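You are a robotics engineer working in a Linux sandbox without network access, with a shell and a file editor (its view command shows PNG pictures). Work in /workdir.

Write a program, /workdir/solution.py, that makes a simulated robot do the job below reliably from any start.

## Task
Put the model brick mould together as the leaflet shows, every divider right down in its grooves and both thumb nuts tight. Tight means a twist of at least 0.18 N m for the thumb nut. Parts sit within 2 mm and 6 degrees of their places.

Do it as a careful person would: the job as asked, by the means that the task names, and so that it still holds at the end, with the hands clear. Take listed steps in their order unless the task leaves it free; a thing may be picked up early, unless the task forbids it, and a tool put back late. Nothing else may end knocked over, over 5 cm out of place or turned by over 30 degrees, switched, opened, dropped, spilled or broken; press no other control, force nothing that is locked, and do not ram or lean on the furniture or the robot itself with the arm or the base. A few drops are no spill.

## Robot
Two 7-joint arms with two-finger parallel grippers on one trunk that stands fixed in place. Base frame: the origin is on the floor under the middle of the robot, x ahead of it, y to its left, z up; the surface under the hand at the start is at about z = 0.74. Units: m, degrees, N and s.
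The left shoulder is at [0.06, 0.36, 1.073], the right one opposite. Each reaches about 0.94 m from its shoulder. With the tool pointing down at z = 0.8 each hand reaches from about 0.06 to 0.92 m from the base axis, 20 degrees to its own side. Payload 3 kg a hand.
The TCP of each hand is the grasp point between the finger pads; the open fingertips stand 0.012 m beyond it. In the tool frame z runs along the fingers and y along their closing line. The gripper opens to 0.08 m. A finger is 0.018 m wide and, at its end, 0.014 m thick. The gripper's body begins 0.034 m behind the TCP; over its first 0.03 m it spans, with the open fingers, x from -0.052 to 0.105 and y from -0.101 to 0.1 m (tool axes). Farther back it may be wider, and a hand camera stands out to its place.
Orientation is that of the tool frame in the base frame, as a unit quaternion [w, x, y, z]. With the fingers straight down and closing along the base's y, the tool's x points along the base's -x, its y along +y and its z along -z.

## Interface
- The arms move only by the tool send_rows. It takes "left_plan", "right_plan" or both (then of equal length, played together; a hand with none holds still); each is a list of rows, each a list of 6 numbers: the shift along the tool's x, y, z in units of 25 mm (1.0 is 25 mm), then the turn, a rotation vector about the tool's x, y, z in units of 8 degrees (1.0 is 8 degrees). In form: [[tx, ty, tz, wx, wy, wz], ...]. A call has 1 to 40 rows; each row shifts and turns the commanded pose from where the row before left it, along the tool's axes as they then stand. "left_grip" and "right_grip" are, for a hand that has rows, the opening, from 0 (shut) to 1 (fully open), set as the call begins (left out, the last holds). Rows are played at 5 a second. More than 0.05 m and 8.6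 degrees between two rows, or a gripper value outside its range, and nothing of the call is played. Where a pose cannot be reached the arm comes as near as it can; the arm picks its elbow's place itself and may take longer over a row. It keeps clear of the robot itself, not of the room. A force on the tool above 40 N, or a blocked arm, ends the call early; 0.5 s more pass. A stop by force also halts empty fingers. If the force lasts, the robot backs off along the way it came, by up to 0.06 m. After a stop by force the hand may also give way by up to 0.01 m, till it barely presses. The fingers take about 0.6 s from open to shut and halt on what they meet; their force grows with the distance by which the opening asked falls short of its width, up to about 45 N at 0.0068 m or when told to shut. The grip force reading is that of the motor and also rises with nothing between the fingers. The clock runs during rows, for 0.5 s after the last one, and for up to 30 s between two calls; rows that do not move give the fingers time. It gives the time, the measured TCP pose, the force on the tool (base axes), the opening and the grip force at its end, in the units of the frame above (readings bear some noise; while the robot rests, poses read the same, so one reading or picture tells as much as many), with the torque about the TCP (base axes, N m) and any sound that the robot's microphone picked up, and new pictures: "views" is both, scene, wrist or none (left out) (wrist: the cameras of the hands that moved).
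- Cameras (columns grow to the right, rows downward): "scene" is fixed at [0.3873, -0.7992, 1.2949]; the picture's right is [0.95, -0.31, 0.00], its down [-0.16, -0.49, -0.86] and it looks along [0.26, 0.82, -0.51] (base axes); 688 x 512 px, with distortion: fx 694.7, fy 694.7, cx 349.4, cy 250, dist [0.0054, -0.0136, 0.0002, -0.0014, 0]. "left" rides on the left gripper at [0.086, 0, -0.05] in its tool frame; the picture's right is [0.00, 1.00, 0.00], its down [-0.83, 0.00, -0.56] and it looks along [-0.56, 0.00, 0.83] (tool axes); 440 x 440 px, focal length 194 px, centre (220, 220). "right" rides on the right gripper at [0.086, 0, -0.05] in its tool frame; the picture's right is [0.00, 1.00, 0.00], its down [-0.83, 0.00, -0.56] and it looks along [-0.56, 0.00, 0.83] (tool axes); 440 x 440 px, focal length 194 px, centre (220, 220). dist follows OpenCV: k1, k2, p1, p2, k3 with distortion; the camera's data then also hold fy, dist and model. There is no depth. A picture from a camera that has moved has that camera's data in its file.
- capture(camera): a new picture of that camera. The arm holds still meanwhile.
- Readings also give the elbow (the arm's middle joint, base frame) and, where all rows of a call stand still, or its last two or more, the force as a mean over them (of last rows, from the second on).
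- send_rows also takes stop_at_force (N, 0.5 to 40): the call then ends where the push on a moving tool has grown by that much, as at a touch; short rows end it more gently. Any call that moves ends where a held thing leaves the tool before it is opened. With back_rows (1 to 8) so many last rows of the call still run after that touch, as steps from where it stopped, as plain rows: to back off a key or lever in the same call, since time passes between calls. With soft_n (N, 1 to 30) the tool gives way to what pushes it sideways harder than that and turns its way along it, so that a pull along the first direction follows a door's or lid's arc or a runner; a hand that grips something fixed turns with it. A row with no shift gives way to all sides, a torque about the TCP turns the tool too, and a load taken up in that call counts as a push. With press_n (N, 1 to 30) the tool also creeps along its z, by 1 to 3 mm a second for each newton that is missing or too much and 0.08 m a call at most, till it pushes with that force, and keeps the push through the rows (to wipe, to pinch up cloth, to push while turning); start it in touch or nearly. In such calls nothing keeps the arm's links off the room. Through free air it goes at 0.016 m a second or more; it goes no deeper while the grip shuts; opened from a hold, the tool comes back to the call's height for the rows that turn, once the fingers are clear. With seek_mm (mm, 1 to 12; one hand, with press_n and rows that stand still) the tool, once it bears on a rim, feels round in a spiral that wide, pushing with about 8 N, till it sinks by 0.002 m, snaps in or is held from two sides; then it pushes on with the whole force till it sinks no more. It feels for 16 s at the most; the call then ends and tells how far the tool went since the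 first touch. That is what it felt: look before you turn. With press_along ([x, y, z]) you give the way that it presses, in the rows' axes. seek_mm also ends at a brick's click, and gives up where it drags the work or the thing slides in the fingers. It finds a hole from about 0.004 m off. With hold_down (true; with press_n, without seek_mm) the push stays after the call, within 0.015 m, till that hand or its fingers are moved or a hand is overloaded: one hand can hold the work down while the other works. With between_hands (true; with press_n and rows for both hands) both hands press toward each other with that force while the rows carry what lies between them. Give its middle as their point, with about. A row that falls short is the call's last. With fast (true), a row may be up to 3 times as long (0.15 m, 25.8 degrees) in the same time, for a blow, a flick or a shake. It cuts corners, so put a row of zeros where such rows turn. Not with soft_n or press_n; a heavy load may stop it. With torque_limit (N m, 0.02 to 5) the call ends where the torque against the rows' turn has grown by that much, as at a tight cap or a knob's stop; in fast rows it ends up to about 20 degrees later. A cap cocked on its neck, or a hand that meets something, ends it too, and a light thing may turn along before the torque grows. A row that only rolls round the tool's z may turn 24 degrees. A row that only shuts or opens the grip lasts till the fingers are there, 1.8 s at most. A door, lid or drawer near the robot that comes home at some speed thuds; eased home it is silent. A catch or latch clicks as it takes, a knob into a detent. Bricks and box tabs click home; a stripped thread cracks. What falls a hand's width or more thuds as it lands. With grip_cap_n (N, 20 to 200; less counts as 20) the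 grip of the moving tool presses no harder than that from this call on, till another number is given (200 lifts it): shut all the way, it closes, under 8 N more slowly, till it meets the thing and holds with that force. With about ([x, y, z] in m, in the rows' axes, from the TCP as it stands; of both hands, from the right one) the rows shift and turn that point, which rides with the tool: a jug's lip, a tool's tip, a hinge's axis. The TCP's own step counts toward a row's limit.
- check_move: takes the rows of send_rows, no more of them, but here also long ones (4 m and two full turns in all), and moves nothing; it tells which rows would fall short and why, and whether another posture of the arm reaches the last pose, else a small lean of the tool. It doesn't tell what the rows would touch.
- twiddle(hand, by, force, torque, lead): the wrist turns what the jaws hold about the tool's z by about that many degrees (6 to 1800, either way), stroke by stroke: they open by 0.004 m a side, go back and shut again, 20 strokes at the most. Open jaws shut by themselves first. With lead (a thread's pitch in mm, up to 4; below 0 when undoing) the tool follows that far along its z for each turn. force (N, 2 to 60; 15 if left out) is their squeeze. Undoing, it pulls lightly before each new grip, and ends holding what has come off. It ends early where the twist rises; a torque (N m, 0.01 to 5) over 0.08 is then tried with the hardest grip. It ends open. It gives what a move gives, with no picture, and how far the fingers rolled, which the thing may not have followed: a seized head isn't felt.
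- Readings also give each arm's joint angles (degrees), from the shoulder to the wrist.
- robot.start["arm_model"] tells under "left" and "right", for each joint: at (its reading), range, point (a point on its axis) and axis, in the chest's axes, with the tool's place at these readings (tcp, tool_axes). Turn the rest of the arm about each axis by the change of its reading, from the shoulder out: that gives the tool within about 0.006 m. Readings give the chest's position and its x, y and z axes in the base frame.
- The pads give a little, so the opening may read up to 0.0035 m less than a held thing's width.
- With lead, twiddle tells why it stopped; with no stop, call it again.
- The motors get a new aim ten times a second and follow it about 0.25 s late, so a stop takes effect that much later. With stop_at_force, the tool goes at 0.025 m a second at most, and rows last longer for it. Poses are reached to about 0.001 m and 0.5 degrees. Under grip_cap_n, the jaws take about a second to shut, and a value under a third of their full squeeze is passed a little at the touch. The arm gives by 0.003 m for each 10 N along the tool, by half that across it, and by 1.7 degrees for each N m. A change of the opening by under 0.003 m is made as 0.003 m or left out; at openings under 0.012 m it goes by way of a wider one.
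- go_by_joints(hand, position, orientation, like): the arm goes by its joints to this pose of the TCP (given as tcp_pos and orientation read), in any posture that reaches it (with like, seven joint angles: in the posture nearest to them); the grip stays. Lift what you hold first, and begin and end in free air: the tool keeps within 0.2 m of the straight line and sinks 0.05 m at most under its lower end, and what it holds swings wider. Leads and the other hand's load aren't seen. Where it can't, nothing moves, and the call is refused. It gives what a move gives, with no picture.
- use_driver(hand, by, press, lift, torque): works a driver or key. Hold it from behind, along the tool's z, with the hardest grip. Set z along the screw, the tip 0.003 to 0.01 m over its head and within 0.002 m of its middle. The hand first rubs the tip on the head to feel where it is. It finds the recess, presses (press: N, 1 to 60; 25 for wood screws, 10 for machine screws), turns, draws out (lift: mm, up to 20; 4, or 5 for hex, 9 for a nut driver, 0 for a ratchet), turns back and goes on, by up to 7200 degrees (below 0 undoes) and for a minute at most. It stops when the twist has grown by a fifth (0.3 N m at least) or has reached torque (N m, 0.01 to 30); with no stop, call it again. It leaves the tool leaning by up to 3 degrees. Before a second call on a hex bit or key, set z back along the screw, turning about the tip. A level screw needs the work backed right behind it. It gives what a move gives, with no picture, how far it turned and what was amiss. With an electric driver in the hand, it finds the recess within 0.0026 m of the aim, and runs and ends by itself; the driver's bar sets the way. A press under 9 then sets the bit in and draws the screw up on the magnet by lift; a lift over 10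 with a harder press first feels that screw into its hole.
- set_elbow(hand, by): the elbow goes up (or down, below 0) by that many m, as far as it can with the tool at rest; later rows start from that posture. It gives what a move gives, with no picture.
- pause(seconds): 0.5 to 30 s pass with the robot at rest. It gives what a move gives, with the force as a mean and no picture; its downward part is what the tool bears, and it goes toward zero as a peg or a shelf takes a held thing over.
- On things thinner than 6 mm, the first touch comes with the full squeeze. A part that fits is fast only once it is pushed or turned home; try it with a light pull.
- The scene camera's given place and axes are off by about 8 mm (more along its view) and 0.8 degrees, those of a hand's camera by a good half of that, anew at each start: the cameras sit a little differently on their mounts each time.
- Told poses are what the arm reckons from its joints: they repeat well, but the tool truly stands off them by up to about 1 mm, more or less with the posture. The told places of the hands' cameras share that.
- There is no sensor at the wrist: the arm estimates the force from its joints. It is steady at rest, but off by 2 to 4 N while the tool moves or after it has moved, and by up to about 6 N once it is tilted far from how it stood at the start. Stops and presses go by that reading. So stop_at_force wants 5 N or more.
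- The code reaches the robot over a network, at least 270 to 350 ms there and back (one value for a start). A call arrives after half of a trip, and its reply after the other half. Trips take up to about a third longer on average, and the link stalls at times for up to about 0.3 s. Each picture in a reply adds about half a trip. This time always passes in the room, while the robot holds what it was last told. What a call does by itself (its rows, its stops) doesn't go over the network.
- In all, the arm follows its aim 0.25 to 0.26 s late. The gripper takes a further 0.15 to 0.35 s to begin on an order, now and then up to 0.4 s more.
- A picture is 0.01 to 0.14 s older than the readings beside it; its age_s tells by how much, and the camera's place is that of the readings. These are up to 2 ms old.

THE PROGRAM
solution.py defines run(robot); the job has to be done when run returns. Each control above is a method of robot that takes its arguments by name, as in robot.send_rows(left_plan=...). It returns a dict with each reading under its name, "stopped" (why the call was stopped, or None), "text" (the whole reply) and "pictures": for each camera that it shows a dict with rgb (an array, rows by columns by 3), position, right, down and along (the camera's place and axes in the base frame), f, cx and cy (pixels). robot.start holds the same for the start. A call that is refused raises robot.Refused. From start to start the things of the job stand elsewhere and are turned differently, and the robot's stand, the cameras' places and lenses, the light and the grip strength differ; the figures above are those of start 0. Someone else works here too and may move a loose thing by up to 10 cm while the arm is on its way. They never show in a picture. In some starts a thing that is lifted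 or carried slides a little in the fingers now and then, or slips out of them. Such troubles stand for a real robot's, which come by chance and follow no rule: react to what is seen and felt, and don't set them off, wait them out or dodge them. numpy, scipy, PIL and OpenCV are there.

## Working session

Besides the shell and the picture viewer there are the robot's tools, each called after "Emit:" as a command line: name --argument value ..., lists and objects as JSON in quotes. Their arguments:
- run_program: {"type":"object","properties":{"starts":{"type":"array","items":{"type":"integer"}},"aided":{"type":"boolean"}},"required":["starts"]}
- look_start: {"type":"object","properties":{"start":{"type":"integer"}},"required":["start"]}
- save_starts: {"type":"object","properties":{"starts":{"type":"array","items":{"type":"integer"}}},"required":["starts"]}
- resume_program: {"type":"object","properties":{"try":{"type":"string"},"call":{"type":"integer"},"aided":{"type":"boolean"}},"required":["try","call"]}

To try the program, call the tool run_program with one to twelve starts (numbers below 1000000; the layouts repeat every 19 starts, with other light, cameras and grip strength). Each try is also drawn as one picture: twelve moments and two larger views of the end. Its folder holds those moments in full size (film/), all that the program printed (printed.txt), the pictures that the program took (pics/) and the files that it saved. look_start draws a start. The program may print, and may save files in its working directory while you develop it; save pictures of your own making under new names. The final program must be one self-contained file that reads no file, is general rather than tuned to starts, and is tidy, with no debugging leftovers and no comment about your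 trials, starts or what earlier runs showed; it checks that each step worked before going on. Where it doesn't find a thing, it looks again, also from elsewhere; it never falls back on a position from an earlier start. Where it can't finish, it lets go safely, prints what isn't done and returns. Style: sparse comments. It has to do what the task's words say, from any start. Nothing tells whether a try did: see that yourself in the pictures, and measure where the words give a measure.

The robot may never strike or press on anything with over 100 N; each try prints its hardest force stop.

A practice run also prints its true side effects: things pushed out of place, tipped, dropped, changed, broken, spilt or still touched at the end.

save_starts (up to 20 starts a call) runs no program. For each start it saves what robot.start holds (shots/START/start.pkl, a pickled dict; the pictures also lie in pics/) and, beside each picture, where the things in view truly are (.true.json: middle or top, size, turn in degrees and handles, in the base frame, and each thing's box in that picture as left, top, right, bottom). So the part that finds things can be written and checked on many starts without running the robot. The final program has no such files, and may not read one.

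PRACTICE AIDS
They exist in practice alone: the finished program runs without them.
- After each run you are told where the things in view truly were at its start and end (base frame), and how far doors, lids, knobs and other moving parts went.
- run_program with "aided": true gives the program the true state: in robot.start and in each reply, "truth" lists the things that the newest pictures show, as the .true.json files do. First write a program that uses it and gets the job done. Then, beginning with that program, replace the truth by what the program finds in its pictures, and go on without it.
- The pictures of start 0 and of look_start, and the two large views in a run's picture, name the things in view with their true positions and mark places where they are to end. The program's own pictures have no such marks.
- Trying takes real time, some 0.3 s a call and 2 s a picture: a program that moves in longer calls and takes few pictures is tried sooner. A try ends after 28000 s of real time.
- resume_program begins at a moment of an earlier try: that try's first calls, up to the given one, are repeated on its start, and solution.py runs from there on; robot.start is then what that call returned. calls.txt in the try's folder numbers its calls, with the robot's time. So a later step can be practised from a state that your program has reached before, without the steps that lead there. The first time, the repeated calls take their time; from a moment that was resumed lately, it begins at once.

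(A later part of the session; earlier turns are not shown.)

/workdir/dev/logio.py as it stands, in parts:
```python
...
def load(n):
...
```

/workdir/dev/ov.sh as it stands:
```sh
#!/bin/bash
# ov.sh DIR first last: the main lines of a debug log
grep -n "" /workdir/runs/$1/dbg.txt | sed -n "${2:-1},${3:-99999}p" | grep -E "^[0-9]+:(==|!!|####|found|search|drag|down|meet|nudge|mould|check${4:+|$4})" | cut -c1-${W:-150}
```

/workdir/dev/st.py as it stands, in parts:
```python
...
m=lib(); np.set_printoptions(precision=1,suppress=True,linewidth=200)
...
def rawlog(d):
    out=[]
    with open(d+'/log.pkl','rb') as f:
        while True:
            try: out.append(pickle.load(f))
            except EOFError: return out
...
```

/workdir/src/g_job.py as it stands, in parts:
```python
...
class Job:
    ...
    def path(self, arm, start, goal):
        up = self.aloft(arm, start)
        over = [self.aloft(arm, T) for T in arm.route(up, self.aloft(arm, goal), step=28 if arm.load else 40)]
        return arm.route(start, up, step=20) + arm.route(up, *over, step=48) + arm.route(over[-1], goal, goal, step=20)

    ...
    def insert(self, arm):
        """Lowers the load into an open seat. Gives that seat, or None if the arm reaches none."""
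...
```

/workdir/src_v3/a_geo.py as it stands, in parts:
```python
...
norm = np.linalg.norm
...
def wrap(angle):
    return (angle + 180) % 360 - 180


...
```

Emit:
run_program --starts '[46,47,48,49,50,51]' --aided true

```text
start 46: the program ran to its end; ended at 1420 s after 494 calls; force stops 0; side effects: none; picture: runs/014_start46/film.png
truly, at the start (base frame, m): mould plate middle [0.715, 0.05, 0.768], turned -97.0 degrees; slotted spine middle [0.824, 0.344, 0.764], turned -90.0 degrees; mould divider middle [0.619, 0.404, 0.769], turned -90.0 degrees; mould divider middle [0.619, 0.284, 0.769], turned -90.0 degrees; mould divider middle [0.684, 0.404, 0.769], turned -90.0 degrees; mould divider middle [0.684, 0.284, 0.769], turned -90.0 degrees; mould divider middle [0.749, 0.344, 0.769], turned -90.0 degrees; side rail middle [0.8, -0.22, 0.762], turned -90.0 degrees; clamp bar middle [0.685, -0.13, 0.752], turned -90.0 degrees; side rail middle [0.875, -0.238, 0.762], turned -95.0 degrees; clamp bar middle [0.685, -0.19, 0.752], turned -90.0 degrees; thumb nut middle [0.65, -0.255, 0.761], turned -90.0 degrees; thumb nut middle [0.71, -0.305, 0.761], turned -90.0 degrees; divider parts board middle [0.729, 0.344, 0.75], turned -90.0 degrees; clamp parts board middle [0.76, -0.22, 0.744], turned -90.0 degrees
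truly, at the end (base frame, m): mould plate middle [0.714, 0.049, 0.768], turned -97.0 degrees; slotted spine middle [0.714, 0.049, 0.767], turned -97.0 degrees; mould divider middle [0.723, 0.125, 0.777], turned 173.0 degrees; mould divider middle [0.71, 0.012, 0.777], turned 173.0 degrees; mould divider middle [0.719, 0.087, 0.777], turned -7.0 degrees; mould divider middle [0.706, -0.026, 0.777], turned 173.0 degrees; mould divider middle [0.714, 0.049, 0.777], turned 173.0 degrees; side rail middle [0.689, 0.052, 0.767], turned -97.0 degrees; clamp bar middle [0.703, -0.047, 0.782], turned -97.0 degrees; side rail middle [0.739, 0.046, 0.767], turned 83.0 degrees; clamp bar middle [0.725, 0.145, 0.782], turned 83.0 degrees; thumb nut middle [0.703, -0.047, 0.8], turned -100.0 degrees; thumb nut middle [0.725, 0.145, 0.8], turned -91.0 degrees; divider parts board middle [0.729, 0.344, 0.75], turned -90.0 degrees; clamp parts board middle [0.76, -0.22, 0.744], turned -90.0 degrees
the divider slipped out of the fingers
the divider slipped out of the fingers
the divider was missed
the divider slipped out of the fingers
the nut slipped out of the fingers
The mould is together and both nuts are tight.

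start 47: the program ran to its end; ended at 1183 s after 412 calls; force stops 0; side effects: none; picture: runs/014_start47/film.png
truly, at the start (base frame, m): mould plate middle [0.689, 0.1, 0.768], turned -100.0 degrees; slotted spine middle [0.794, 0.392, 0.764], turned -92.0 degrees; mould divider middle [0.591, 0.459, 0.769], turned -92.0 degrees; mould divider middle [0.587, 0.339, 0.769], turned -92.0 degrees; mould divider middle [0.656, 0.457, 0.769], turned -92.0 degrees; mould divider middle [0.652, 0.337, 0.769], turned -92.0 degrees; mould divider middle [0.719, 0.395, 0.769], turned -92.0 degrees; side rail middle [0.754, -0.169, 0.762], turned -90.0 degrees; clamp bar middle [0.64, -0.078, 0.752], turned -90.0 degrees; side rail middle [0.819, -0.17, 0.762], turned -90.0 degrees; clamp bar middle [0.639, -0.138, 0.752], turned -90.0 degrees; thumb nut middle [0.604, -0.203, 0.761], turned -90.0 degrees; thumb nut middle [0.663, -0.253, 0.761], turned -90.0 degrees; clamp parts board middle [0.714, -0.169, 0.744], turned -90.0 degrees; divider parts board middle [0.699, 0.395, 0.75], turned -92.0 degrees
truly, at the end (base frame, m): mould plate middle [0.688, 0.101, 0.768], turned -100.0 degrees; slotted spine middle [0.688, 0.102, 0.767], turned -100.0 degrees; mould divider middle [0.7, 0.177, 0.777], turned 170.0 degrees; mould divider middle [0.682, 0.064, 0.777], turned 170.0 degrees; mould divider middle [0.694, 0.139, 0.777], turned 170.0 degrees; mould divider middle [0.675, 0.027, 0.777], turned 170.0 degrees; mould divider middle [0.688, 0.102, 0.777], turned 170.0 degrees; side rail middle [0.663, 0.106, 0.767], turned -100.0 degrees; clamp bar middle [0.672, 0.006, 0.782], turned -100.0 degrees; side rail middle [0.713, 0.098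, 0.767], turned 80.0 degrees; clamp bar middle [0.704, 0.198, 0.782], turned 80.0 degrees; thumb nut middle [0.672, 0.006, 0.8], turned -106.0 degrees; thumb nut middle [0.704, 0.197, 0.8], turned -53.0 degrees; divider parts board middle [0.699, 0.395, 0.75], turned -92.0 degrees; clamp parts board middle [0.714, -0.169, 0.744], turned -90.0 degrees
the rail slipped out of the fingers
the divider slipped out of the fingers
the bar slipped out of the fingers
the nut slipped out of the fingers
The mould is together and both nuts are tight.

start 48: the program ran to its end; ended at 1245 s after 447 calls; force stops 0; side effects: none; picture: runs/014_start48/film.png
truly, at the start (base frame, m): mould plate middle [0.678, 0.101, 0.768], turned -101.0 degrees; slotted spine middle [0.786, 0.38, 0.764], turned -98.0 degrees; mould divider middle [0.591, 0.468, 0.769], turned -98.0 degrees; mould divider middle [0.574, 0.349, 0.769], turned -98.0 degrees; mould divider middle [0.655, 0.459, 0.769], turned -98.0 degrees; mould divider middle [0.639, 0.34, 0.769], turned -98.0 degrees; mould divider middle [0.711, 0.391, 0.769], turned -98.0 degrees; side rail middle [0.747, -0.175, 0.762], turned -85.0 degrees; clamp bar middle [0.626, -0.095, 0.752], turned -85.0 degrees; side rail middle [0.812, -0.17, 0.762], turned -85.0 degrees; clamp bar middle [0.63, -0.154, 0.752], turned -85.0 degrees; thumb nut middle [0.601, -0.222, 0.761], turned -85.0 degrees; thumb nut middle [0.664, -0.267, 0.761], turned -85.0 degrees; clamp parts board middle [0.708, -0.178, 0.744], turned -85.0 degrees; divider parts board middle [0.692, 0.393, 0.75], turned -98.0 degrees
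truly, at the end (base frame, m): mould plate middle [0.677, 0.102, 0.768], turned -101.0 degrees; slotted spine middle [0.677, 0.101, 0.767], turned -101.0 degrees; mould divider middle [0.69, 0.177, 0.777], turned 169.0 degrees; mould divider middle [0.663, 0.027, 0.777], turned 169.0 degrees; mould divider middle [0.684, 0.139, 0.777], turned 169.0 degrees; mould divider middle [0.67, 0.064, 0.777], turned -11.0 degrees; mould divider middle [0.677, 0.102, 0.777], turned 169.0 degrees; side rail middle [0.652, 0.107, 0.767], turned -101.0 degrees; clamp bar middle [0.659, 0.007, 0.782], turned -101.0 degrees; side rail middle [0.702, 0.097, 0.767], turned 79.0 degrees; clamp bar middle [0.695, 0.197, 0.782], turned -101.0 degrees; thumb nut middle [0.659, 0.006, 0.8], turned -97.0 degrees; thumb nut middle [0.695, 0.197, 0.8], turned -65.0 degrees; divider parts board middle [0.692, 0.393, 0.75], turned -98.0 degrees; clamp parts board middle [0.708, -0.178, 0.744], turned -85.0 degrees
the rail slipped out of the fingers
the divider slipped out of the fingers
the divider slipped out of the fingers
the bar slipped out of the fingers
the nut slipped out of the fingers
The mould is together and both nuts are tight.

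start 49: the program ran to its end; ended at 2420 s after 967 calls; force stops 1, the hardest at 40 N; side effects: none; picture: runs/014_start49/film.png
truly, at the start (base frame, m): mould plate middle [0.726, 0.104, 0.768], turned -92.0 degrees; slotted spine middle [0.847, 0.396, 0.764], turned -93.0 degrees; mould divider middle [0.645, 0.466, 0.769], turned -93.0 degrees; mould divider middle [0.639, 0.347, 0.769], turned -93.0 degrees; mould divider middle [0.71, 0.463, 0.769], turned -93.0 degrees; mould divider middle [0.704, 0.343, 0.769], turned -93.0 degrees; mould divider middle [0.772, 0.4, 0.769], turned -93.0 degrees; side rail middle [0.803, -0.179, 0.762], turned -91.0 degrees; clamp bar middle [0.69, -0.087, 0.752], turned -91.0 degrees; side rail middle [0.868, -0.181, 0.762], turned -91.0 degrees; clamp bar middle [0.689, -0.147, 0.752], turned -91.0 degrees; thumb nut middle [0.652, -0.211, 0.761], turned -91.0 degrees; thumb nut middle [0.711, -0.262, 0.761], turned -91.0 degrees; clamp parts board middle [0.763, -0.178, 0.744], turned -91.0 degrees; divider parts board middle [0.752, 0.401, 0.75], turned -93.0 degrees
truly, at the end (base frame, m): mould plate middle [0.725, 0.103, 0.768], turned -93.0 degrees; slotted spine middle [0.725, 0.102, 0.767], turned -93.0 degrees; mould divider middle [0.729, 0.178, 0.777], turned 177.0 degrees; mould divider middle [0.725, 0.102, 0.777], turned 177.0 degrees; mould divider middle [0.727, 0.14, 0.777], turned 177.0 degrees; mould divider middle [0.721, 0.027, 0.777], turned -3.0 degrees; mould divider middle [0.723, 0.065, 0.777], turned 177.0 degrees; side rail middle [0.7, 0.104, 0.767], turned -93.0 degrees; clamp bar middle [0.72, 0.006, 0.782], turned -93.0 degrees; side rail middle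 [0.75, 0.101, 0.767], turned 87.0 degrees; clamp bar middle [0.73, 0.2, 0.782], turned 87.0 degrees; thumb nut middle [0.72, 0.006, 0.8], turned -69.0 degrees; thumb nut middle [0.73, 0.199, 0.8], turned -82.0 degrees; divider parts board middle [0.746, 0.401, 0.75], turned -93.0 degrees; clamp parts board middle [0.763, -0.178, 0.744], turned -91.0 degrees
the spine slipped out of the fingers
the rail slipped out of the fingers
the rail had to be pulled into the open
the rail slipped out of the fingers
the divider slipped out of the fingers
the divider does not go in
the divider is not where it was
the divider slipped out of the fingers
the divider is not where it was
the divider slipped out of the fingers
the divider was missed
the divider slipped out of the fingers
the bar slipped out of the fingers
the nut slipped out of the fingers
the nut slipped out of the fingers
the hands cannot meet
The mould is together and both nuts are tight.

start 50: the program ran to its end; ended at 1579 s after 570 calls; force stops 1, the hardest at 40 N; side effects: none; picture: runs/014_start50/film.png
truly, at the start (base frame, m): mould plate middle [0.669, 0.084, 0.768], turned -92.0 degrees; slotted spine middle [0.803, 0.357, 0.764], turned -88.0 degrees; mould divider middle [0.597, 0.411, 0.769], turned -88.0 degrees; mould divider middle [0.6, 0.291, 0.769], turned -88.0 degrees; mould divider middle [0.662, 0.413, 0.769], turned -88.0 degrees; mould divider middle [0.665, 0.293, 0.769], turned -88.0 degrees; mould divider middle [0.728, 0.355, 0.769], turned -88.0 degrees; side rail middle [0.747, -0.199, 0.762], turned -86.0 degrees; clamp bar middle [0.626, -0.118, 0.752], turned -86.0 degrees; side rail middle [0.812, -0.195, 0.762], turned -86.0 degrees;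 clamp bar middle [0.63, -0.178, 0.752], turned -86.0 degrees; thumb nut middle [0.6, -0.245, 0.761], turned -86.0 degrees; thumb nut middle [0.663, -0.291, 0.761], turned -86.0 degrees; divider parts board middle [0.708, 0.354, 0.75], turned -88.0 degrees; clamp parts board middle [0.707, -0.202, 0.744], turned -86.0 degrees
truly, at the end (base frame, m): mould plate middle [0.668, 0.083, 0.768], turned -91.0 degrees; slotted spine middle [0.668, 0.083, 0.767], turned -91.0 degrees; mould divider middle [0.669, 0.159, 0.777], turned 178.0 degrees; mould divider middle [0.667, 0.008, 0.777], turned 178.0 degrees; mould divider middle [0.668, 0.046, 0.777], turned 179.0 degrees; mould divider middle [0.669, 0.121, 0.777], turned -1.0 degrees; mould divider middle [0.668, 0.083, 0.777], turned -1.0 degrees; side rail middle [0.643, 0.084, 0.767], turned -91.0 degrees; clamp bar middle [0.667, -0.013, 0.782], turned -91.0 degrees; side rail middle [0.693, 0.083, 0.767], turned 89.0 degrees; clamp bar middle [0.669, 0.18, 0.782], turned -91.0 degrees; thumb nut middle [0.666, -0.014, 0.8], turned -88.0 degrees; thumb nut middle [0.669, 0.18, 0.8], turned -34.0 degrees; divider parts board middle [0.708, 0.354, 0.75], turned -88.0 degrees; clamp parts board middle [0.707, -0.202, 0.744], turned -86.0 degrees
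the rail slipped out of the fingers
the divider slipped out of the fingers
the divider slipped out of the fingers
the divider slipped out of the fingers
the bar slipped out of the fingers
the nut slipped out of the fingers
The mould is together and both nuts are tight.

start 51: the program ran to its end; ended at 1506 s after 543 calls; force stops 0; side effects: none; picture: runs/014_start51/film.png
truly, at the start (base frame, m): mould plate middle [0.726, 0.126, 0.768], turned -93.0 degrees; slotted spine middle [0.837, 0.394, 0.764], turned -97.0 degrees; mould divider middle [0.64, 0.478, 0.769], turned -97.0 degrees; mould divider middle [0.626, 0.359, 0.769], turned -97.0 degrees; mould divider middle [0.705, 0.47, 0.769], turned -97.0 degrees; mould divider middle [0.691, 0.351, 0.769], turned -97.0 degrees; mould divider middle [0.762, 0.403, 0.769], turned -97.0 degrees; side rail middle [0.8, -0.18, 0.762], turned -88.0 degrees; clamp bar middle [0.682, -0.094, 0.752], turned -88.0 degrees; side rail middle [0.865, -0.178, 0.762], turned -88.0 degrees; clamp bar middle [0.684, -0.154, 0.752], turned -88.0 degrees; thumb nut middle [0.651, -0.22, 0.761], turned -88.0 degrees; thumb nut middle [0.713, -0.268, 0.761], turned -88.0 degrees; clamp parts board middle [0.76, -0.181, 0.744], turned -88.0 degrees; divider parts board middle [0.743, 0.405, 0.75], turned -97.0 degrees
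truly, at the end (base frame, m): mould plate middle [0.726, 0.126, 0.768], turned -93.0 degrees; slotted spine middle [0.726, 0.126, 0.767], turned -93.0 degrees; mould divider middle [0.73, 0.202, 0.777], turned 177.0 degrees; mould divider middle [0.725, 0.088, 0.777], turned 177.0 degrees; mould divider middle [0.729, 0.164, 0.777], turned 177.0 degrees; mould divider middle [0.723, 0.051, 0.777], turned 177.0 degrees; mould divider middle [0.727, 0.126, 0.777], turned 177.0 degrees; side rail middle [0.701, 0.128, 0.767], turned -93.0 degrees; clamp bar middle [0.722, 0.03, 0.782], turned -93.0 degrees; side rail middle [0.751, 0.125, 0.767], turned 87.0 degrees; clamp bar middle [0.731, 0.223, 0.782], turned -93.0 degrees; thumb nut middle [0.721, 0.029, 0.8], turned -99.0 degrees; thumb nut middle [0.731, 0.223, 0.8], turned -101.0 degrees; divider parts board middle [0.743, 0.405, 0.75], turned -97.0 degrees; clamp parts board middle [0.761, -0.181, 0.744], turned -88.0 degrees
the rail slipped out of the fingers
the rail slipped out of the fingers
the divider slipped out of the fingers
the divider slipped out of the fingers
the bar slipped out of the fingers
the nut slipped out of the fingers
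the nut slipped out of the fingers
The mould is together and both nuts are tight.
```

```bash
cd /workdir; for s in bar nut divider rail; do grep -h "judge $s" runs/01[124]_*/dbg.txt | python3 -c "
import sys,re,numpy as np
np.set_printoptions(precision=2,suppress=True)
A=[];B=[]
for l in sys.stdin:
    if 'true' in l:
        t=np.array([float(x) for x in re.findall(r'-?\d+\.?\d*',l.split('true')[1])]); e=np.array([float(x) for x in re.findall(r'-?\d+\.?\d*',l.split('rel err')[1].split('true')[0])])
        if abs(t[0])>60 or '$s'=='rail': A.append(abs(t)); B.append(e*np.sign(t))
print('$s',len(A),np.median(A,0),np.mean(A,0),np.std(A,0),'est-true',np.median(B,0))
"; done; grep -n "STUDS\|9[78]" dev/base.py dev/e7.py | head; grep -n "STUDS =" src_v*/*.py
```

```text
bar 37 [97.3  0.5 40. ] [97.27  0.54 40.14] [0.58 0.33 0.47] est-true [ 0.2 -0.2  0.2]
nut 38 [97.   0.3 58. ] [96.97  0.42 58.04] [0.36 0.4  0.09] est-true [ 0.5  -0.25  0.1 ]
divider 39 [75.5  0.4 35. ] [82.29  0.93 34.65] [29.17  2.13  1.67] est-true [ 0.3 -0.2  0.7]
rail 39 [ 0.4 25.  25. ] [ 0.47 25.04 25.08] [0.35 0.35 0.46] est-true [-0.4  0.1  0.7]
dev/e7.py:7:    home={L:upright(480,400,980,0)@DOWN,R:upright(480,-400,980,0)@DOWN}
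src_v1/b_shape.py:147:STUDS = (-98.0, 98.0)
src_v2/b_shape.py:147:STUDS = (-98.0, 98.0)
src_v3/b_shape.py:158:STUDS = (-98.0, 98.0)
```

```bash
cd /workdir; W=140 dev/ov.sh 014_start49 1 9999 'unw|stop.*force above|stop.*40 N' | grep -v "check" | sed -n 1,150p
```

```text
6:found divider [771.7 398.8 769.1] 0 top 757 q 0.65
7:found divider [703.1 342.2 769.2] 0 top 543 q 0.57
8:found divider [709.6 463.1 769.1] 0 top 533 q 0.59
9:found divider [644.3 466.7 769.2] 0 top 407 q 0.63
10:found divider [638.  345.6 769.2] 0 top 308 q 0.58
12:found spine [847.1 394.7 764.2] 0 top 2037 q 0.69
14:found rail [ 803.6 -179.1  762. ] 0 top 5007 q 0.82
16:found rail [ 869.  -180.4  761.7] 0 top 4945 q 0.84
17:found nut [ 651.4 -211.3  761.1] 0 top 837 q 0.78
18:found nut [ 711.6 -263.3  761.2] 0 top 758 q 0.74
19:found bar [689.6 -86.  752.1] 0 top 1076 q 0.85
20:found bar [ 688.3 -146.5  751.8] 0 top 1012 q 0.86
21:== spine left direct 73.00
26:#### DROP spine 2 16 [846.4 396.6 823.5] 43
27:!! the spine slipped out of the fingers
28:search spine [824.6 348.5 837.8]
30:found spine [842.3 396.5 764. ] 1 top 995 q 0.60
31:== spine left direct 115.80
51:== rail right direct 39.60
66:nudge right [-0.2  6.5 40.8] [774.2  82.5 820.6  88.2 -34.9  -0. ]
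68:== rail right stage 249.10
74:!! the rail slipped out of the fingers
76:search rail [ 866.8 -181.1  840.8]
78:found rail [ 885.4 -181.   753.8] 90 top 6303 q 0.81
80:drag rail right [ 888.5 -181.   766.4    0.     0.   -25. ] [-77.3 -20.7   0. ] left 14.0
82:!! the rail had to be pulled into the open
84:search rail [ 808.1 -201.7  753.8]
86:found rail [ 809.2 -201.8  753.9] 90 top 6116 q 0.80
87:== rail right stage 346.90
94:down rail [455.5  30.  746. ] 90.00 [470.1  28.4 753.8  89.8   0.   -0.2] left 6.9
96:== rail right pass 389.20
114:meet [465.7  11.8 962.5 162.5 -36.6 -43.9] [ 534.3   48.2  883.4 -148.    24.4  -51.7] [48.   0.  28.5]
116:!! the rail slipped out of the fingers
118:search rail [465.4  19.  955.3]
123:found rail [380.  -18.6 745.6] 90 top 6125 q 0.87
124:== rail left pass 454.40
130:unwind right [-65.3 -25.9  63.9 138.6  28.3  56.8 -20.2] [ 519.1 -350.6 1019.    -0.1    0.2   -0.2]
135:meet [448.8  48.3 863.3 -15.1 -43.4 -11.7] [551.2  11.7 889.  180.  -45.    0. ] [-49.9   0.   30.6]
152:mould [725.8 103.6 741.4] 88.84 0.7607247 0.15
153:mould [725.7 103.5 741.6] 88.17 0.7509782 0.15
157:nudge right [-0.5  6.5 40.6] [751.3 121.7 819.9  88.4 -34.9  -0. ]
159:== divider left direct 632.60
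163:#### DROP divider 3 17 [695.1 344.8 849.8] 273
164:!! the divider slipped out of the fingers
166:search divider [703.6 272.1 849.9]
167:found divider [693.2 254.8 760. ] 129 top 425 q 0.67
168:== divider left stage 669.20
174:down divider [470.   49.5 762.5] 90.00 [469.9  43.5 784.7 -90.1   0.2 -28.8] left 9.1
176:== divider left direct 710.10
260:!! the divider does not go in
264:down divider [430.  30. 740.] 0.00 [429.   30.  779.1  -0.   -0.  -16.5] left 6.7
266:== divider left pass 886.40
275:meet [498.8  48.  869.4 -81.5 -22.2 -43.3] [501.2  12.  876.   -8.4  43.3  22.2] [ 0.  0. 38.]
289:== divider left direct 937.30
291:!! the divider is not where it was
292:search divider [771.7 398.8 769.1]
293:found divider [762.1 399.6 769.3] 1 top 440 q 0.55
294:== divider left direct 983.20
317:== divider left direct 1049.90
321:#### DROP divider 4 17 [454.3  37.7 850.3] 448
322:!! the divider slipped out of the fingers
323:search divider [529.2  63.  850.1]
324:found divider [480.2  56.1 741.7] 90 top 1087 q 0.74
325:== divider right pass 967.30
340:meet [500.   14.  881.2  90.1  -0.1 -29.8] [500.   46.  885.9 -90.   -0.  -59.8] [ 0.  0. 38.]
354:== divider left direct 1185.10
356:!! the divider is not where it was
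357:search divider [709.6 463.1 769.1]
358:found divider [699.9 463.2 768.2] 17 top 328 q 0.56
359:== divider left direct 1203.40
363:#### DROP divider 3 19 [694.1 463.8 848.9] 522
364:!! the divider slipped out of the fingers
365:search divider [701.5 400.8 849.2]
366:found divider [686.6 440.1 758.3] 116 top 1413 q 0.63
367:== divider left stage 1246.10
372:!! the divider was missed
373:search divider [686.2 440.4 760.1]
374:found divider [681.8 440.3 756.7] 111 top 1267 q 0.59
375:== divider left stage 1281.50
382:down divider [489.5  30.  742. ] 90.00 [483.8  30.1 753.4   0.4  -0.4  14.2] left 9.2
383:== divider right pass 1161.70
392:meet [497.8  15.1 869.4  81.7  22.  -43.3] [502.2  44.9 881.7 -81.6 -22.2 -43.2] [ 0.  0. 38.]
406:== divider left direct 1417.60
410:#### DROP divider 3 17 [635.4 467.  850. ] 610
411:!! the divider slipped out of the fingers
412:search divider [658.1 401.9 850.3]
413:found divider [703.7 409.  755.8] 99 top 1270 q 0.69
414:== divider left stage 1453.10
420:down divider [450.5  30.  742. ] 90.00 [469.9  33.1 753.3 -89.9  -0.1 -15.2] left 9.3
421:== divider right pass 1393.80
429:meet [500.   15.6 864.   90.   -0.  -45. ] [500.   44.4 876.  -90.1   0.1 -45. ] [ 0.  0. 38.]
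443:== bar right direct 1566.10
458:== bar left direct 1596.50
462:#### DROP bar 2 19 [ 688.3 -143.7  811.9] 704
463:!! the bar slipped out of the fingers
464:search bar [693.9 -90.6 827.1]
465:found bar [ 687.2 -137.5  751.7] 0 top 1051 q 0.83
466:== bar left direct 1663.70
485:== nut right direct 1685.70
489:#### DROP nut 1 13 [ 652.7 -211.8  806.9] 746
490:!! the nut slipped out of the fingers
491:search nut [ 661.  -188.1  838.2]
492:found nut [ 652.5 -212.4  760.9] 0 top 894 q 0.65
493:== nut right direct 1773.40
512:== nut right stage 1996.80
518:down nut [470.  30. 740.] 0.00 [470.2  29.6 765.3 120.   -0.   -1.9] left 6.5
519:== nut left direct 1743.00
523:#### DROP nut 13 18 [654.1 174.4 853.9] 807
524:!! the nut slipped out of the fingers
525:search nut [716.6 222.2 855. ]
526:found nut [639.9 208.7 753.6] 180 top 375 q 0.61
527:== nut right pass 2039.20
621:!! the hands cannot meet
625:down nut [470.  30. 767.] 180.00 [468.8  29.1 768.4  30.   -0.1 -13.5] left 7.0
626:== nut right pass 2161.60
634:meet [499.6  23.6 933.5  60.1  44.9 -77.8] [ 500.4   36.4  934.8 -150.1   77.8  -44.9] [ 0.  -0.  25.5]
```

```bash
cd /workdir; sed -n '96,117p;166,200p' runs/014_start49/dbg.txt | cut -c1-190; grep -n "above\|40" runs/014_start49/dbg.txt | grep stop | grep -v "grown\|touch\|None" | cut -c1-200; python3 - <<'E'
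import json,glob
for t in json.load(open(glob.glob('/workdir/shots/0/pics/*scene.true.json')[0])): print({k:v for k,v in t.items() if k in('name','size')})
E
```

```text
== rail right pass 389.20
pick rail right 161 True q 1.04 [ 1.8 -1.  -0.6 -0.  -0.5  0. ] hand [470.   92.3 754.5  90.    0.   15. ] open 45 [-62.3  -8.5  14.5]
  near q 1.08 1.09 [ 0.3 -0.2 -0.   0.   0.  -0. ] [ 0.3 -0.3 -0.  -0.   0.  -0. ]
  ways 52 0 [-63, 21, -55]
  shut 0.22 28.80
  load 170 [-0.8  0.   1.1 -0.   0.1 -0.3] q 1.24
check right every row is in reach
check left left hand would fall short: row 26, 27, 28 (row 26: the arm would meet the other arm; short by 0.005 m and 3.0 degrees; no clear posture reaches the l
check right every row is in reach
check left left hand would fall short: row 27 (row 27: the arm would meet the other arm; short by 0.049 m and 0.0 degrees; no clear posture reaches the last pose
check right every row is in reach
check left left hand would fall short: row 23, 24, 25, 26, 27, 28, 29 (row 23: the arm would meet the other arm; short by 0.007 m and 4.0 degrees; no clear postu
check right every row is in reach
check left left hand would fall short: row 30 (row 30: the arm would meet the other arm; short by 0.113 m and 0.0 degrees; another posture of the arm reaches the
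check right every row is in reach
check left left hand would fall short: row 21, 22, 23, 24, 25, 26 (row 21: the arm would meet the other arm; short by 0.013 m and 6.0 degrees; no clear posture r
check right every row is in reach
check left every row is in reach
meet [465.7  11.8 962.5 162.5 -36.6 -43.9] [ 534.3   48.2  883.4 -148.    24.4  -51.7] [48.   0.  28.5]
  stop right 436.80 [-0.3  7.2 -7.3] [3.0, -0.5, -0.7] 0.00 stopped in row 18 (right hand): the held thing left the tool; the commanded pose is now th 
!! the rail slipped out of the fingers
judge spine 187 [-0.2 -0.2  0.1 -0.5 -0.4 -0. ] apart 0.7 q [0.42, 0.12, -0.0] | plate err [ 0.9  0.3 -0. ] rel err [-1.2 -0.2  0.8] true [ 1.  0. 25.]
search divider [703.6 272.1 849.9]
found divider [693.2 254.8 760. ] 129 top 425 q 0.67
== divider left stage 669.20
pick divider left 284 False q 1.02 [-0.2  0.2 -0.6 -0.   1.1  0.3] hand [693.3 251.7 783.5 -92.6  -0.6   9.3] open 20 [-20.2   0.    7. ]
  near q 1.04 1.05 [ 0.2  0.  -0.2  0.1 -0.   0.2] [0.3 0.  0.2 0.  0.1 0.1]
  shut -0.55 3.80
  load 292 [ 0.4  0.1  2.2  0.1 -1.2 -0.1] q 0.81
  stop left 703.60 [-0.2  0.2  9.1] [-0.8, 0.8, 0.3] 3.60 stopped in row 10 (left hand): the force on the tool changed by as much as was asked; the  
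down divider [470.   49.5 762.5] 90.00 [469.9  43.5 784.7 -90.1   0.2 -28.8] left 9.1
judge spine 298 [-0.4 -0.  -0.9  0.5 -0.2  0. ] apart 1.4 q [0.44, 0.1, 0.02] | plate err [-0.6 -0.7 -0.4] rel err [ 0.5 -0.  -0.2] true [-1.  0. 25.]
== divider left direct 710.10
pick divider left 300 True q 0.29 [-0.8  2.5  0.4 -0.6 -0.  -0.5] hand [637.9 345.6 787.7  -3.   -0.   -0. ] open 36 [ 0.  0. 38.]
  near q 0.34 0.28 [ 0.  -2.8 -0.2  0.4 -0.   0.1] [ 0.  -0.2  0.5 -0.4 -0.   0. ]
  shut 0.31 19.30
  load 309 [ 0.   0.1  0.4 -0.1  0.8  0. ] q 0.02
  load 309 [ 0.7 -0.   1.2 -0.3 16.3  0.2] q 0.77
  plate [ 1.3  0.7  1.1  0.1 -0.  -0.1] q 0.51 | plate err [0.7 0.  0.6] rel err [-1.  -0.3  0.1] true [-46.9  -0.2  88. ]
  load 311 [ 0.2 -0.   6.3 -0.   3.4  0.1] q 0.16
  load 311 [ 0.4  0.1  1.4 -0.  16.4  0.2] q 0.69
  plate [-0.7 -0.2  0.3  0.  -0.  -0.1] q 0.48 | plate err [ 0.  -0.1  1. ] rel err [-0.2  0.2  0.3] true [-74.9  -0.2  63.1]
  load 314 [-0.  -0.1  0.3  0.2  0.3  0.1] q 0.13
  load 314 [ 0.2 -0.1  0.5  0.2 20.3 -0.1] q 0.22
  plate [ 0.5  0.1  0.3 -0.2  0.1 -0. ] q 0.25 | plate err [ 0.5 -0.   1.3] rel err [-5.   0.6  1.4] true [-76.   -0.5  36. ]
  depth [-5.   0.1  2. ] F [-2.9, 1.1, 5.0]
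  stop left 751.40 [ 0.6 -1.   2.6] [-0.3, -1.1, 7.2] 19.30 None press
  load 316 [ 0.   0.   0.3 -0.   0.4 -0. ] q -0.01
  load 316 [ 0.3  0.1  1.4 -0.2 16.8 -0.4] q 0.11
  plate [ 0.7 -0.1 -0.3  0.   0.   0. ] q 0.16 | plate err [ 1.2 -0.1  1. ] rel err [-5.   0.7  1.6] true [-77.   -1.5  36. ]
  depth [-6.  -0.8  2.1] F [-0.3, -1.1, 7.2]
  stop left 761.00 [ 0.  -0.4 -0. ] [1.6, -0.6, 7.0] 19.30 None press
  load 318 [ 0.   0.1  0.3 -0.   0.3 -0.1] q 0.07
  load 318 [ 0.3  0.4  1.4 -0.5 17.4 -0.6] q 0.22
  plate [-0.2 -0.1  0.2 -0.   0.  -0. ] q 0.21 | plate err [ 1.  -0.2  1.1] rel err [-5.5 -0.4  1.5] true [-77.   -0.5  36. ]
  depth [-6.5 -1.   2. ] F [1.6, -0.6, 7.0]
  load 321 [-0.  -0.   0.6  0.1  0.6 -0.1] q 0.03
263:  stop left 878.40 [ 0.9 -0.1  6.6] [-0.3, -0.4, -0.1] 19.30 stopped in row 11 (left hand): the force on the tool changed by as much as was asked; the  
378:  stop left 1307.40 [ 0.2 -0.   3.4] [-2.2, 1.1, -1.0] 60.90 stopped in row 9 (left hand): the force on the tool changed by as much as was asked; the c 
424:  stop right 1526.20 [0.8 0.6 1.9] [0.1, -2.2, 1.1] 44.10 stopped in row 1 (right hand): the force on the tool passed its limit at 40 N (the reading 
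517:  stop right 2030.40 [-0.7 -0.5  6.4] [0.5, -1.5, 1.7] 25.40 stopped in row 11 (right hand): the force on the tool changed by as much as was asked; the 
645:  stop left 2238.80 [-0.3 -0.2  9.5] [-2.0, 1.0, -1.1] 25.40 stopped in row 9 (left hand): the force on the tool changed by as much as was asked; the c Traceback (most recent call last):
  File "<stdin>", line 2, in <module>
AttributeError: 'str' object has no attribute 'items'
```

```bash
cd /workdir; python3 - <<'E'
import json,glob
d=json.load(open(glob.glob('/workdir/shots/0/pics/*scene.true.json')[0]))
for k,v in d.items():
    if isinstance(v,list):
        for t in v: print({k:v for k,v in t.items() if k in('name','size')})
E
sed -n '200,215p;252,266p' runs/014_start49/dbg.txt | cut -c1-170; cat dev/pics.py dev/tr.py; python3 dev/pics.py 014_start49 300-322 4 380
```

```text
{'name': 'mould plate', 'size': [0.24, 0.1, 0.055]}
{'name': 'slotted spine', 'size': [0.169, 0.004, 0.029]}
{'name': 'mould divider', 'size': [0.045, 0.004, 0.039]}
{'name': 'mould divider', 'size': [0.045, 0.004, 0.039]}
{'name': 'mould divider', 'size': [0.045, 0.004, 0.039]}
{'name': 'mould divider', 'size': [0.045, 0.004, 0.039]}
{'name': 'mould divider', 'size': [0.045, 0.004, 0.039]}
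{'name': 'side rail', 'size': [0.226, 0.012, 0.029]}
{'name': 'clamp bar', 'size': [0.018, 0.074, 0.009]}
{'name': 'side rail', 'size': [0.226, 0.012, 0.029]}
{'name': 'clamp bar', 'size': [0.018, 0.074, 0.009]}
{'name': 'thumb nut', 'size': [0.026, 0.026, 0.027]}
{'name': 'thumb nut', 'size': [0.026, 0.026, 0.027]}
{'name': 'clamp parts board', 'size': [0.25, 0.29, 0.008]}
{'name': 'divider parts board', 'size': [0.25, 0.29, 0.02]}
  load 321 [-0.  -0.   0.6  0.1  0.6 -0.1] q 0.03
  load 321 [ 0.7  0.   1.2  0.1 17.1 -0.3] q 0.73
  plate [-0.   0.3 -0.4  0.1 -0.1  0. ] q 0.51 | plate err [1.  0.1 0.8] rel err [-1.3 -0.6 -0.1] true [-44.    1.7  83. ]
  load 323 [ 0.1  0.   4.8 -0.1  0.6  0. ] q -0.06
  load 323 [ 0.4  0.   1.4  0.2 17.  -0. ] q 0.65
  plate [-0.1  0.1  0.2  0.   0.  -0.1] q 0.47 | plate err [0.9 0.2 1. ] rel err [-1.8  0.5 -0.4] true [-74.   -0.4  63. ]
  load 326 [ 0.   0.   0.2  0.   0.  -0. ] q 0.08
  load 326 [ 0.2 -0.   1.5  0.1 17.4 -0.1] q 0.24
  plate [ 0.5 -0.3  0.1 -0.  -0.  -0. ] q 0.30 | plate err [ 1.4 -0.1  1.1] rel err [-5.6  0.2  1.7] true [-76.   -0.5  36. ]
  depth [-5.6 -0.3  2.3] F [-1.8, 1.3, 2.8]
  stop left 786.20 [ 1.1 -1.3  2.7] [-0.8, -0.1, 9.0] 19.30 None press
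  load 328 [ 0.   0.   0.2  0.  -0.  -0. ] q -0.01
  load 328 [ 0.2  0.4  1.3 -2.  16.5 -0.4] q 0.16
  plate [-0.6 -0.5  0.  -0.   0.   0. ] q 0.17 | plate err [ 0.8 -0.6  1.1] rel err [-5.1  0.8  1.9] true [-76.   -1.5  36. ]
  depth [-5.1 -0.7  2.4] F [-0.8, -0.1, 9.0]
  stop left 795.80 [-0.2 -0.5 -0.1] [0.7, -1.0, 8.3] 19.30 None press
  load 352 [ 0.2  0.2  1.5 -0.2 17.2 -0.2] q 0.17
  plate [-0.5 -0.1 -0.1 -0.1  0.   0. ] q 0.13 | plate err [ 0.1 -0.3  0.8] rel err [-4.7  0.9  2. ] true [-76.   -1.5  36. ]
  depth [-4.6 -0.6  2.5] F [-3.0, -1.0, 8.0]
  stop left 865.10 [-0.  -0.2  0.1] [-0.6, -3.1, 8.9] 19.30 None press
  load 354 [-0.  -0.   0.7  0.1  0.6  0. ] q -0.05
  load 354 [ 0.2  0.5  1.4 -1.3 17.5 -0.6] q 0.14
  plate [ 0.3 -0.2  0.2  0.  -0.   0. ] q 0.17 | plate err [ 0.4 -0.6  1. ] rel err [-5.1  0.7  1.4] true [-76.   -1.5  36. ]
  depth [-5.1 -0.7  1.9] F [-0.6, -3.1, 8.9]
!! the divider does not go in
  load 357 [ 0.1 -0.   4.7  0.   0.8  0. ] q -0.14
  load 357 [ 0.7 -0.   1.3 -0.  16.5 -0. ] q 0.76
  stop left 878.40 [ 0.9 -0.1  6.6] [-0.3, -0.4, -0.1] 19.30 stopped in row 11 (left hand): the force on the tool changed by as much as was asked; the  
down divider [430.  30. 740.] 0.00 [429.   30.  779.1  -0.   -0.  -16.5] left 6.7
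judge spine 363 [ 0.3 -0.1 -0.9  0.3 -0.2 -0. ] apart 1.2 q [0.42, 0.0, 0.13] | plate err [ 0.4 -0.6  1. ] rel err [ 0.3 -0.1 -0.2] true [ 0.  0. 25.]
== divider left pass 886.40
import sys; sys.path.insert(0,'/workdir/dev')
from st import *
# pics.py DIR a b [cols] [size]
L=rawlog('/workdir/runs/'+sys.argv[1]); ims=[]
rng=[tuple(map(int,x.split('-'))) for x in sys.argv[2].split(',')]; size=int(sys.argv[4]) if len(sys.argv)>4 else 440
for i,(n,k,r) in enumerate(L):
    if any(x[0]<=i<=x[-1] for x in rng):
        for p in r['pictures'].values():
            im=cv2.resize(cv2.imdecode(p['rgb'],1)[:340],None,fx=size/440,fy=size/440,interpolation=cv2.INTER_CUBIC); cv2.putText(im,str(i),(4,16),0,0.55,(255,255,0),2); ims.append(im)
grid(ims,int(sys.argv[3]) if len(sys.argv)>3 else 3)
import sys; sys.path.insert(0,'/workdir/dev')
from st import *
L=rawlog('/workdir/runs/'+sys.argv[1]); name=sys.argv[2]; a,b=int(sys.argv[3]),int(sys.argv[4]); last=None
for i,(n,k,r) in enumerate(L):
    if a<=i<=b and r.get('truth') and r['pictures']:
        t=[(tuple(int(round(x*1000)) for x in t['centre']),t.get('yaw'),t.get('tilt')) for t in r['truth'] if t['name'].endswith(name)]
        if t and t!=last: print(i,t); last=t
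```

View /workdir/m1.png

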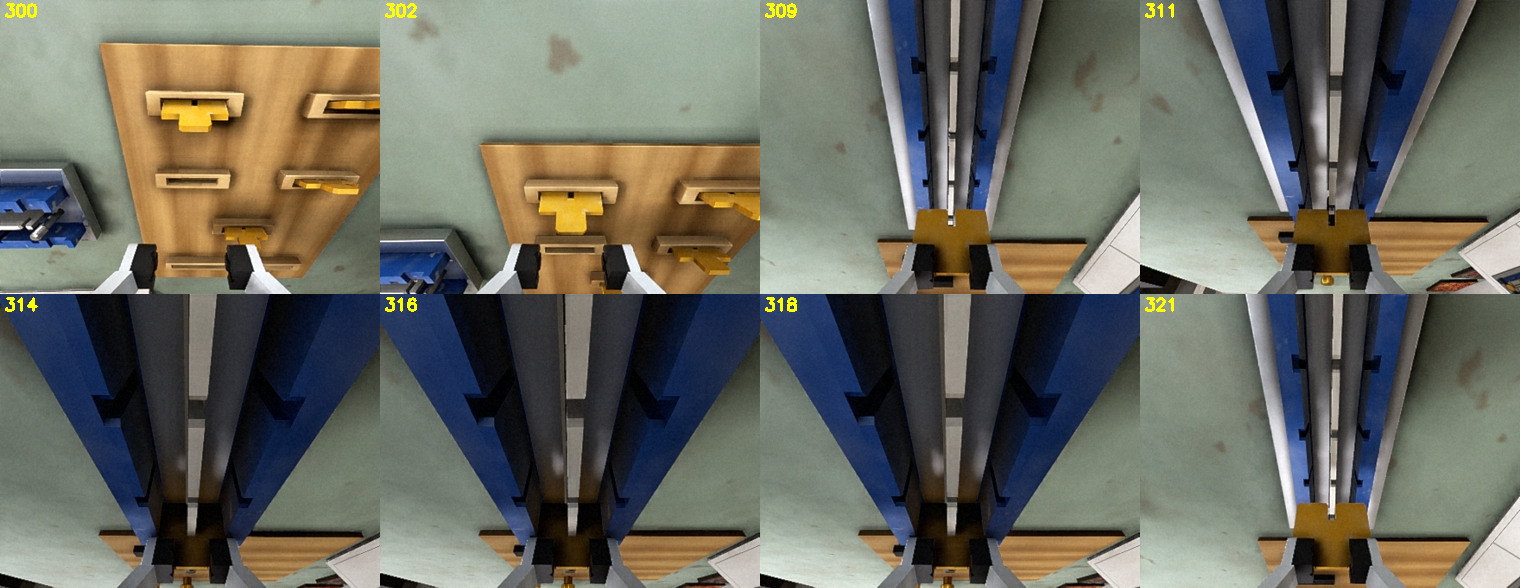

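```bash
cd /workdir; sed -n '421,428p' runs/014_start49/dbg.txt | cut -c1-250;  grep -n "passed its limit" -B5 runs/014_start50/dbg.txt | cut -c1-250; python3 dev/tr.py 014_start49 'divider parts board' 0 967;  sed -n '527,620p' runs/014_start49/dbg.txt | grep -v "every row" | cut -c1-150 | head -40
```

```text
== divider right pass 1393.80
pick divider right 634 True q 0.87 [ 1.3 -0.5  0.6  0.  -0.8  0. ] hand [459.5  30.  752.7   0.    0.    0. ] open 61 [  0.  -10.7   9. ]
  near q 0.85 0.88 [-0.1 -0.1 -0.2  0.   0.3 -0. ] [-0.1 -0.  -0.1  0.   0.2  0. ]
  stop right 1526.20 [0.8 0.6 1.9] [0.1, -2.2, 1.1] 44.10 stopped in row 1 (right hand): the force on the tool passed its limit at 40 N (the reading 
  shut 0.94 44.10
  load 644 [ 0.1 -0.   1.2  0.1  0.   0. ] q 0.73
check right every row is in reach
check left every row is in reach
224-  stop left 853.00 [ 0.3 -0.4  7.2] [1.1, 1.3, -1.3] 38.10 stopped in row 13 (left hand): the force on the tool changed by as much as was asked; the  
225-down divider [489.5  30.  742. ] 90.00 [470.1  30.3 753.7 -90.2  -0.2  -0.1] left 7.2
226-== divider right pass 742.80
227-pick divider right 379 True q 0.90 [-0.8 -0.5 -0.8  0.   0.2 -0. ] hand [480.5  30.  752.7 180.    0.    0. ] open 61 [  0.  -10.7   9. ]
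228-  near q 0.65 0.81 [ 0.1  0.1  0.3  0.  -0.1 -0. ] [ 0.  -0.   0.1  0.  -0.1 -0. ]
229:  stop right 877.10 [-0.1  0.   2.2] [0.4, 1.3, -2.4] 60.90 stopped in row 9 (right hand): the force on the tool passed its limit at 40 N (the reading 
0 [((752, 401, 750), -93.0, 0)]
60 [((746, 401, 750), -93.0, 0)]
== nut right pass 2039.20
pick nut right 817 True q 0.52 [ 0.2  0.6  0.3  0.  -0.  -0. ] hand [638.5 208.  768.9  27.   -0.  -15. ] open 34 [-0.8 -1.3 -1.8]
  near q 0.49 0.50 [ 0.2  0.7  0.  -0.  -0.  -0. ] [ 0.1  0.4 -0.1  0.  -0.  -0. ]
  shut 0.13 17.40
  load 826 [-0.1  0.1 -0.5 -0.  -1.5  0. ] q 0.34
  load 826 [ 1.7  0.  -2.4 -0.2  9.3  0. ] q 0.44
check left left hand would fall short: row 21 (row 21: the arm would meet the other arm; short by 0.11 m and 0.0 degrees; no clear posture reaches the
check left left hand would fall short: row 18 (row 18: the arm would meet the other arm; short by 0.131 m and 0.0 degrees; no clear posture reaches th
check left left hand would fall short: row 24 (row 24: the arm would meet the other arm; short by 0.104 m and 0.0 degrees; no clear posture reaches th
check left left hand would fall short: row 13, 14, 15 (row 13: the arm would meet the other arm; short by 0.018 m and 5.0 degrees; no clear posture re
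check left left hand would fall short: row 27 (row 27: the arm would meet the other arm; short by 0.104 m and 0.0 degrees; no clear posture reaches th
check left left hand would fall short: row 21 (row 21: the arm would meet the other arm; short by 0.076 m and 0.0 degrees; another posture of the arm 
check left left hand would fall short: row 23 (row 23: the arm would meet the other arm; short by 0.061 m and 0.0 degrees; no clear posture reaches th
check left left hand would fall short: row 18 (row 18: the arm would meet the other arm; short by 0.082 m and 0.0 degrees; another posture of the arm 
check left left hand would fall short: row 15 (row 15: the arm would meet the other arm; short by 0.091 m and 0.0 degrees; another posture of the arm 
check left left hand would fall short: row 12 (row 12: the arm would meet the other arm; short by 0.1 m and 0.0 degrees; no clear posture reaches the 
check left left hand would fall short: row 12, 13, 14 (row 12: the arm would meet the other arm; short by 0.029 m and 7.0 degrees; no clear posture re
check left left hand would fall short: row 24 (row 24: the arm would meet the other arm; short by 0.12 m and 0.0 degrees; no clear posture reaches the
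check left left hand would fall short: row 17, 18 (row 17: the arm would meet the other arm; short by 0.003 m and 1.0 degrees; no clear posture reache
check left left hand would fall short: row 14, 15 (row 14: the arm would meet the other arm; short by 0.005 m and 2.0 degrees; no clear posture reache
check left left hand would fall short: row 20 (row 20: the arm would meet the other arm; short by 0.145 m and 0.0 degrees; no clear posture reaches th
check right right hand would fall short: row 17, 18, 19, 20, 21, 22, 23, 24, 25 (row 17: joint 5 at its end (1 is at the shoulder); short by 0.008 m a
check right right hand would fall short: row 15, 16, 17, 18 (row 15: joint 5 at its end (1 is at the shoulder); short by 0.006 m and 3.0 degrees; anot
check right right hand would fall short: row 20, 21, 22, 23, 24, 25, 26, 27, 28 (row 20: joint 5 at its end (1 is at the shoulder); short by 0.007 m a
check right right hand would fall short: row 24, 25, 26, 27, 28, 29, 30, 31 (row 24: joint 5 at its end (1 is at the shoulder); short by 0.01 m and 7.
check left left hand would fall short: row 27, 28, 29, 30, 31, 32 (row 27: the arm would meet the other arm; short by 0.014 m and 7.0 degrees; no clea
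check left left hand would fall short: row 26, 27, 28, 29, 30 (row 26: the arm would meet the other arm; short by 0.013 m and 6.0 degrees; no clear po
check right right hand would fall short: row 15, 16, 17, 18, 19 (row 15: joint 5, 7 at its end (1 is at the shoulder); short by 0.015 m and 6.0 degree
check left left hand would fall short: row 18, 19, 20, 21, 22, 23, 24 (row 18: joint 5 at its end (1 is at the shoulder); short by 0.007 m and 2.0 deg
check left left hand would fall short: row 22, 23, 24, 25, 26, 27 (row 22: joint 4, 5 at its end (1 is at the shoulder); short by 0.005 m and 2.0 degr
check left left hand would fall short: row 23 (row 23: the arm would meet the other arm; short by 0.085 m and 0.0 degrees; no clear posture reaches th
check left left hand would fall short: row 14, 15 (row 14: the arm would meet the other arm; short by 0.016 m and 5.0 degrees; no clear posture reache
check left left hand would fall short: row 25 (row 25: the arm would meet the other arm; short by 0.096 m and 0.0 degrees; no clear posture reaches th
check left left hand would fall short: row 17, 18 (row 17: the arm would meet the other arm; short by 0.005 m and 1.0 degrees; no clear posture reache
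check left left hand would fall short: row 28 (row 28: the arm would meet the other arm; short by 0.1 m and 0.0 degrees; no clear posture reaches the 
check right right hand would fall short: row 15, 16, 17, 18, 19, 20, 21, 22 (row 15: joint 5 at its end (1 is at the shoulder); short by 0.012 m and 5
check left left hand would fall short: row 13, 14, 15 (row 13: the arm would meet the other arm; short by 0.022 m and 7.0 degrees; no clear posture re
check right right hand would fall short: row 17, 18, 19, 20, 21, 22, 23, 24, 25 (row 17: joint 5 at its end (1 is at the shoulder); short by 0.008 m a
check left left hand would fall short: row 20 (row 20: the arm would meet the other arm; short by 0.09 m and 0.0 degrees; no clear posture reaches the
check left left hand would fall short: row 18 (row 18: the arm would meet the other arm; short by 0.142 m and 0.0 degrees; no clear posture reaches th
```

```bash
cd /workdir; cat > dev/moved.py <<'E'
import sys; sys.path.insert(0,'/workdir/dev')
from st import *
np.set_printoptions(precision=0)
for d in sorted(x for p in sys.argv[1:] for x in glob.glob('/workdir/runs/'+p)):
    try: L=rawlog(d)
    except Exception: continue
    first={}; 
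    for t in L[0][2].get('truth') or []: first.setdefault(t['name'],[]).append(np.array(t['centre'])*1000)
    seen=set(); out=[]
    for i,(n,k,r) in enumerate(L):
        if not (r.get('truth') and r['pictures']): continue
        for t in r['truth']:
            p=np.array(t['centre'])*1000; nm=t['name']
            if nm not in first: continue
            e=[np.linalg.norm((p-q)[:2]) for q in first[nm]]; j=int(np.argmin(e))
            if e[j]>5 and abs(p[2]-first[nm][j][2])<1.5 and t.get('tilt',0)<3 and (nm,tuple(p.round(-1))) not in seen and e[j]<130:
                seen.add((nm,tuple(p.round(-1)))); out.append(f"{i}:{nm.split()[-1] if 'board' not in nm else nm.split()[0]+'B'}{(p-first[nm][j])[:2]}")
    print(d[-11:],' '.join(out[:8]))
E
python3 dev/moved.py '011_*' '012_*' '014_*'
```

```text
011_start19 
011_start20 321:plate[-5.  1.]
011_start22 
011_start26 
011_start27 
011_start29 
011_start31 
011_start35 
012_start21 
012_start22 
012_start23 
012_start24 
012_start25 
012_start29 
012_start31 
012_start35 
014_start46 419:nut[17. 65.]
014_start47 
014_start48 97:rail[-15.  32.]
014_start49 60:divider[-7.  1.] 60:dividerB[-6.  0.]
014_start50 99:rail[-33.  68.] 452:bar[12.  9.] 493:nut[22. 70.]
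014_start51 70:rail[-5. 15.] 449:nut[16. 50.]
```

View /workdir/start0/pics/000_scene.png

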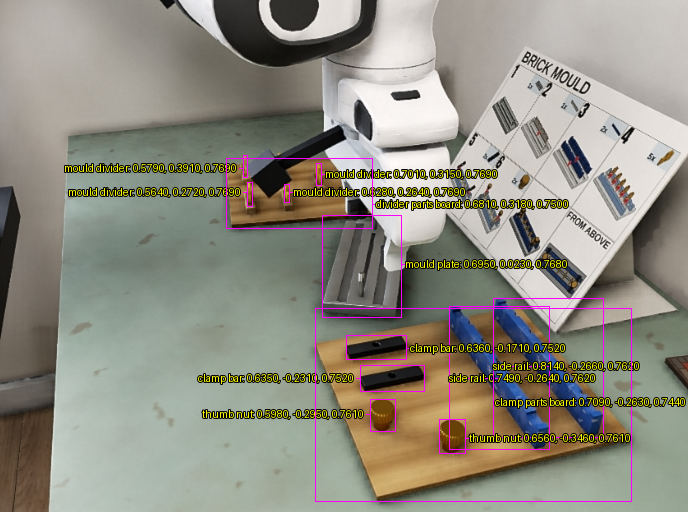

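```bash
cd /workdir; python3 dev/tr.py 014_start46 rail 0 70; grep -h "has been moved\|not where it was\|another grasp\|other way" runs/01[124]_*/dbg.txt | sort | uniq -c; python3 - <<'E'
import sys; sys.path.insert(0,'/workdir/dev')
from st import *
for d in sorted(glob.glob('/workdir/runs/01[1234]_*')):
    with open(d+'/log.pkl','rb') as f: r=pickle.load(f)[2]
    T=r.get('truth') or []
    B=[t for t in T if 'board' in t['name']]; out=[]
    for t in T:
        if 'board' in t['name'] or 'plate' in t['name']: continue
        b=min(B,key=lambda b:abs(b['centre'][1]-t['centre'][1]))
        if abs(m.wrap(t['yaw']-b['yaw']))>1.5: out.append((t['name'],t['yaw']-b['yaw']))
    print(d[-11:],len(T),out)
E
```

```text
0 [((800, -220, 762), -90.0, 0), ((875, -238, 762), -95.0, 0)]
69 [((687, 28, 826), -97.0, 0), ((875, -238, 762), -95.0, 0)]
      2 !! the bar is not where it was
      2 !! the divider is not where it was
      1 !! the spine needs another grasp
011_start19 15 []
011_start20 15 []
011_start22 16 []
011_start26 15 []
011_start27 15 [('side rail', -5.0)]
011_start29 15 []
011_start31 15 []
011_start35 16 [('mould leaflet', 5.0)]
012_start21 15 [('side rail', -4.0)]
012_start22 16 []
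012_start23 16 [('mould leaflet', 2.0)]
012_start24 15 []
012_start25 15 []
012_start29 15 []
012_start31 15 []
012_start35 16 [('mould leaflet', 5.0)]
013_start40 15 [('side rail', -4.0)]
013_start41 15 []
013_start42 15 []
013_start43 15 []
013_start44 15 []
013_start45 15 []
014_start46 15 [('side rail', -5.0)]
014_start47 15 []
014_start48 15 []
014_start49 15 []
014_start50 15 []
014_start51 15 []
```

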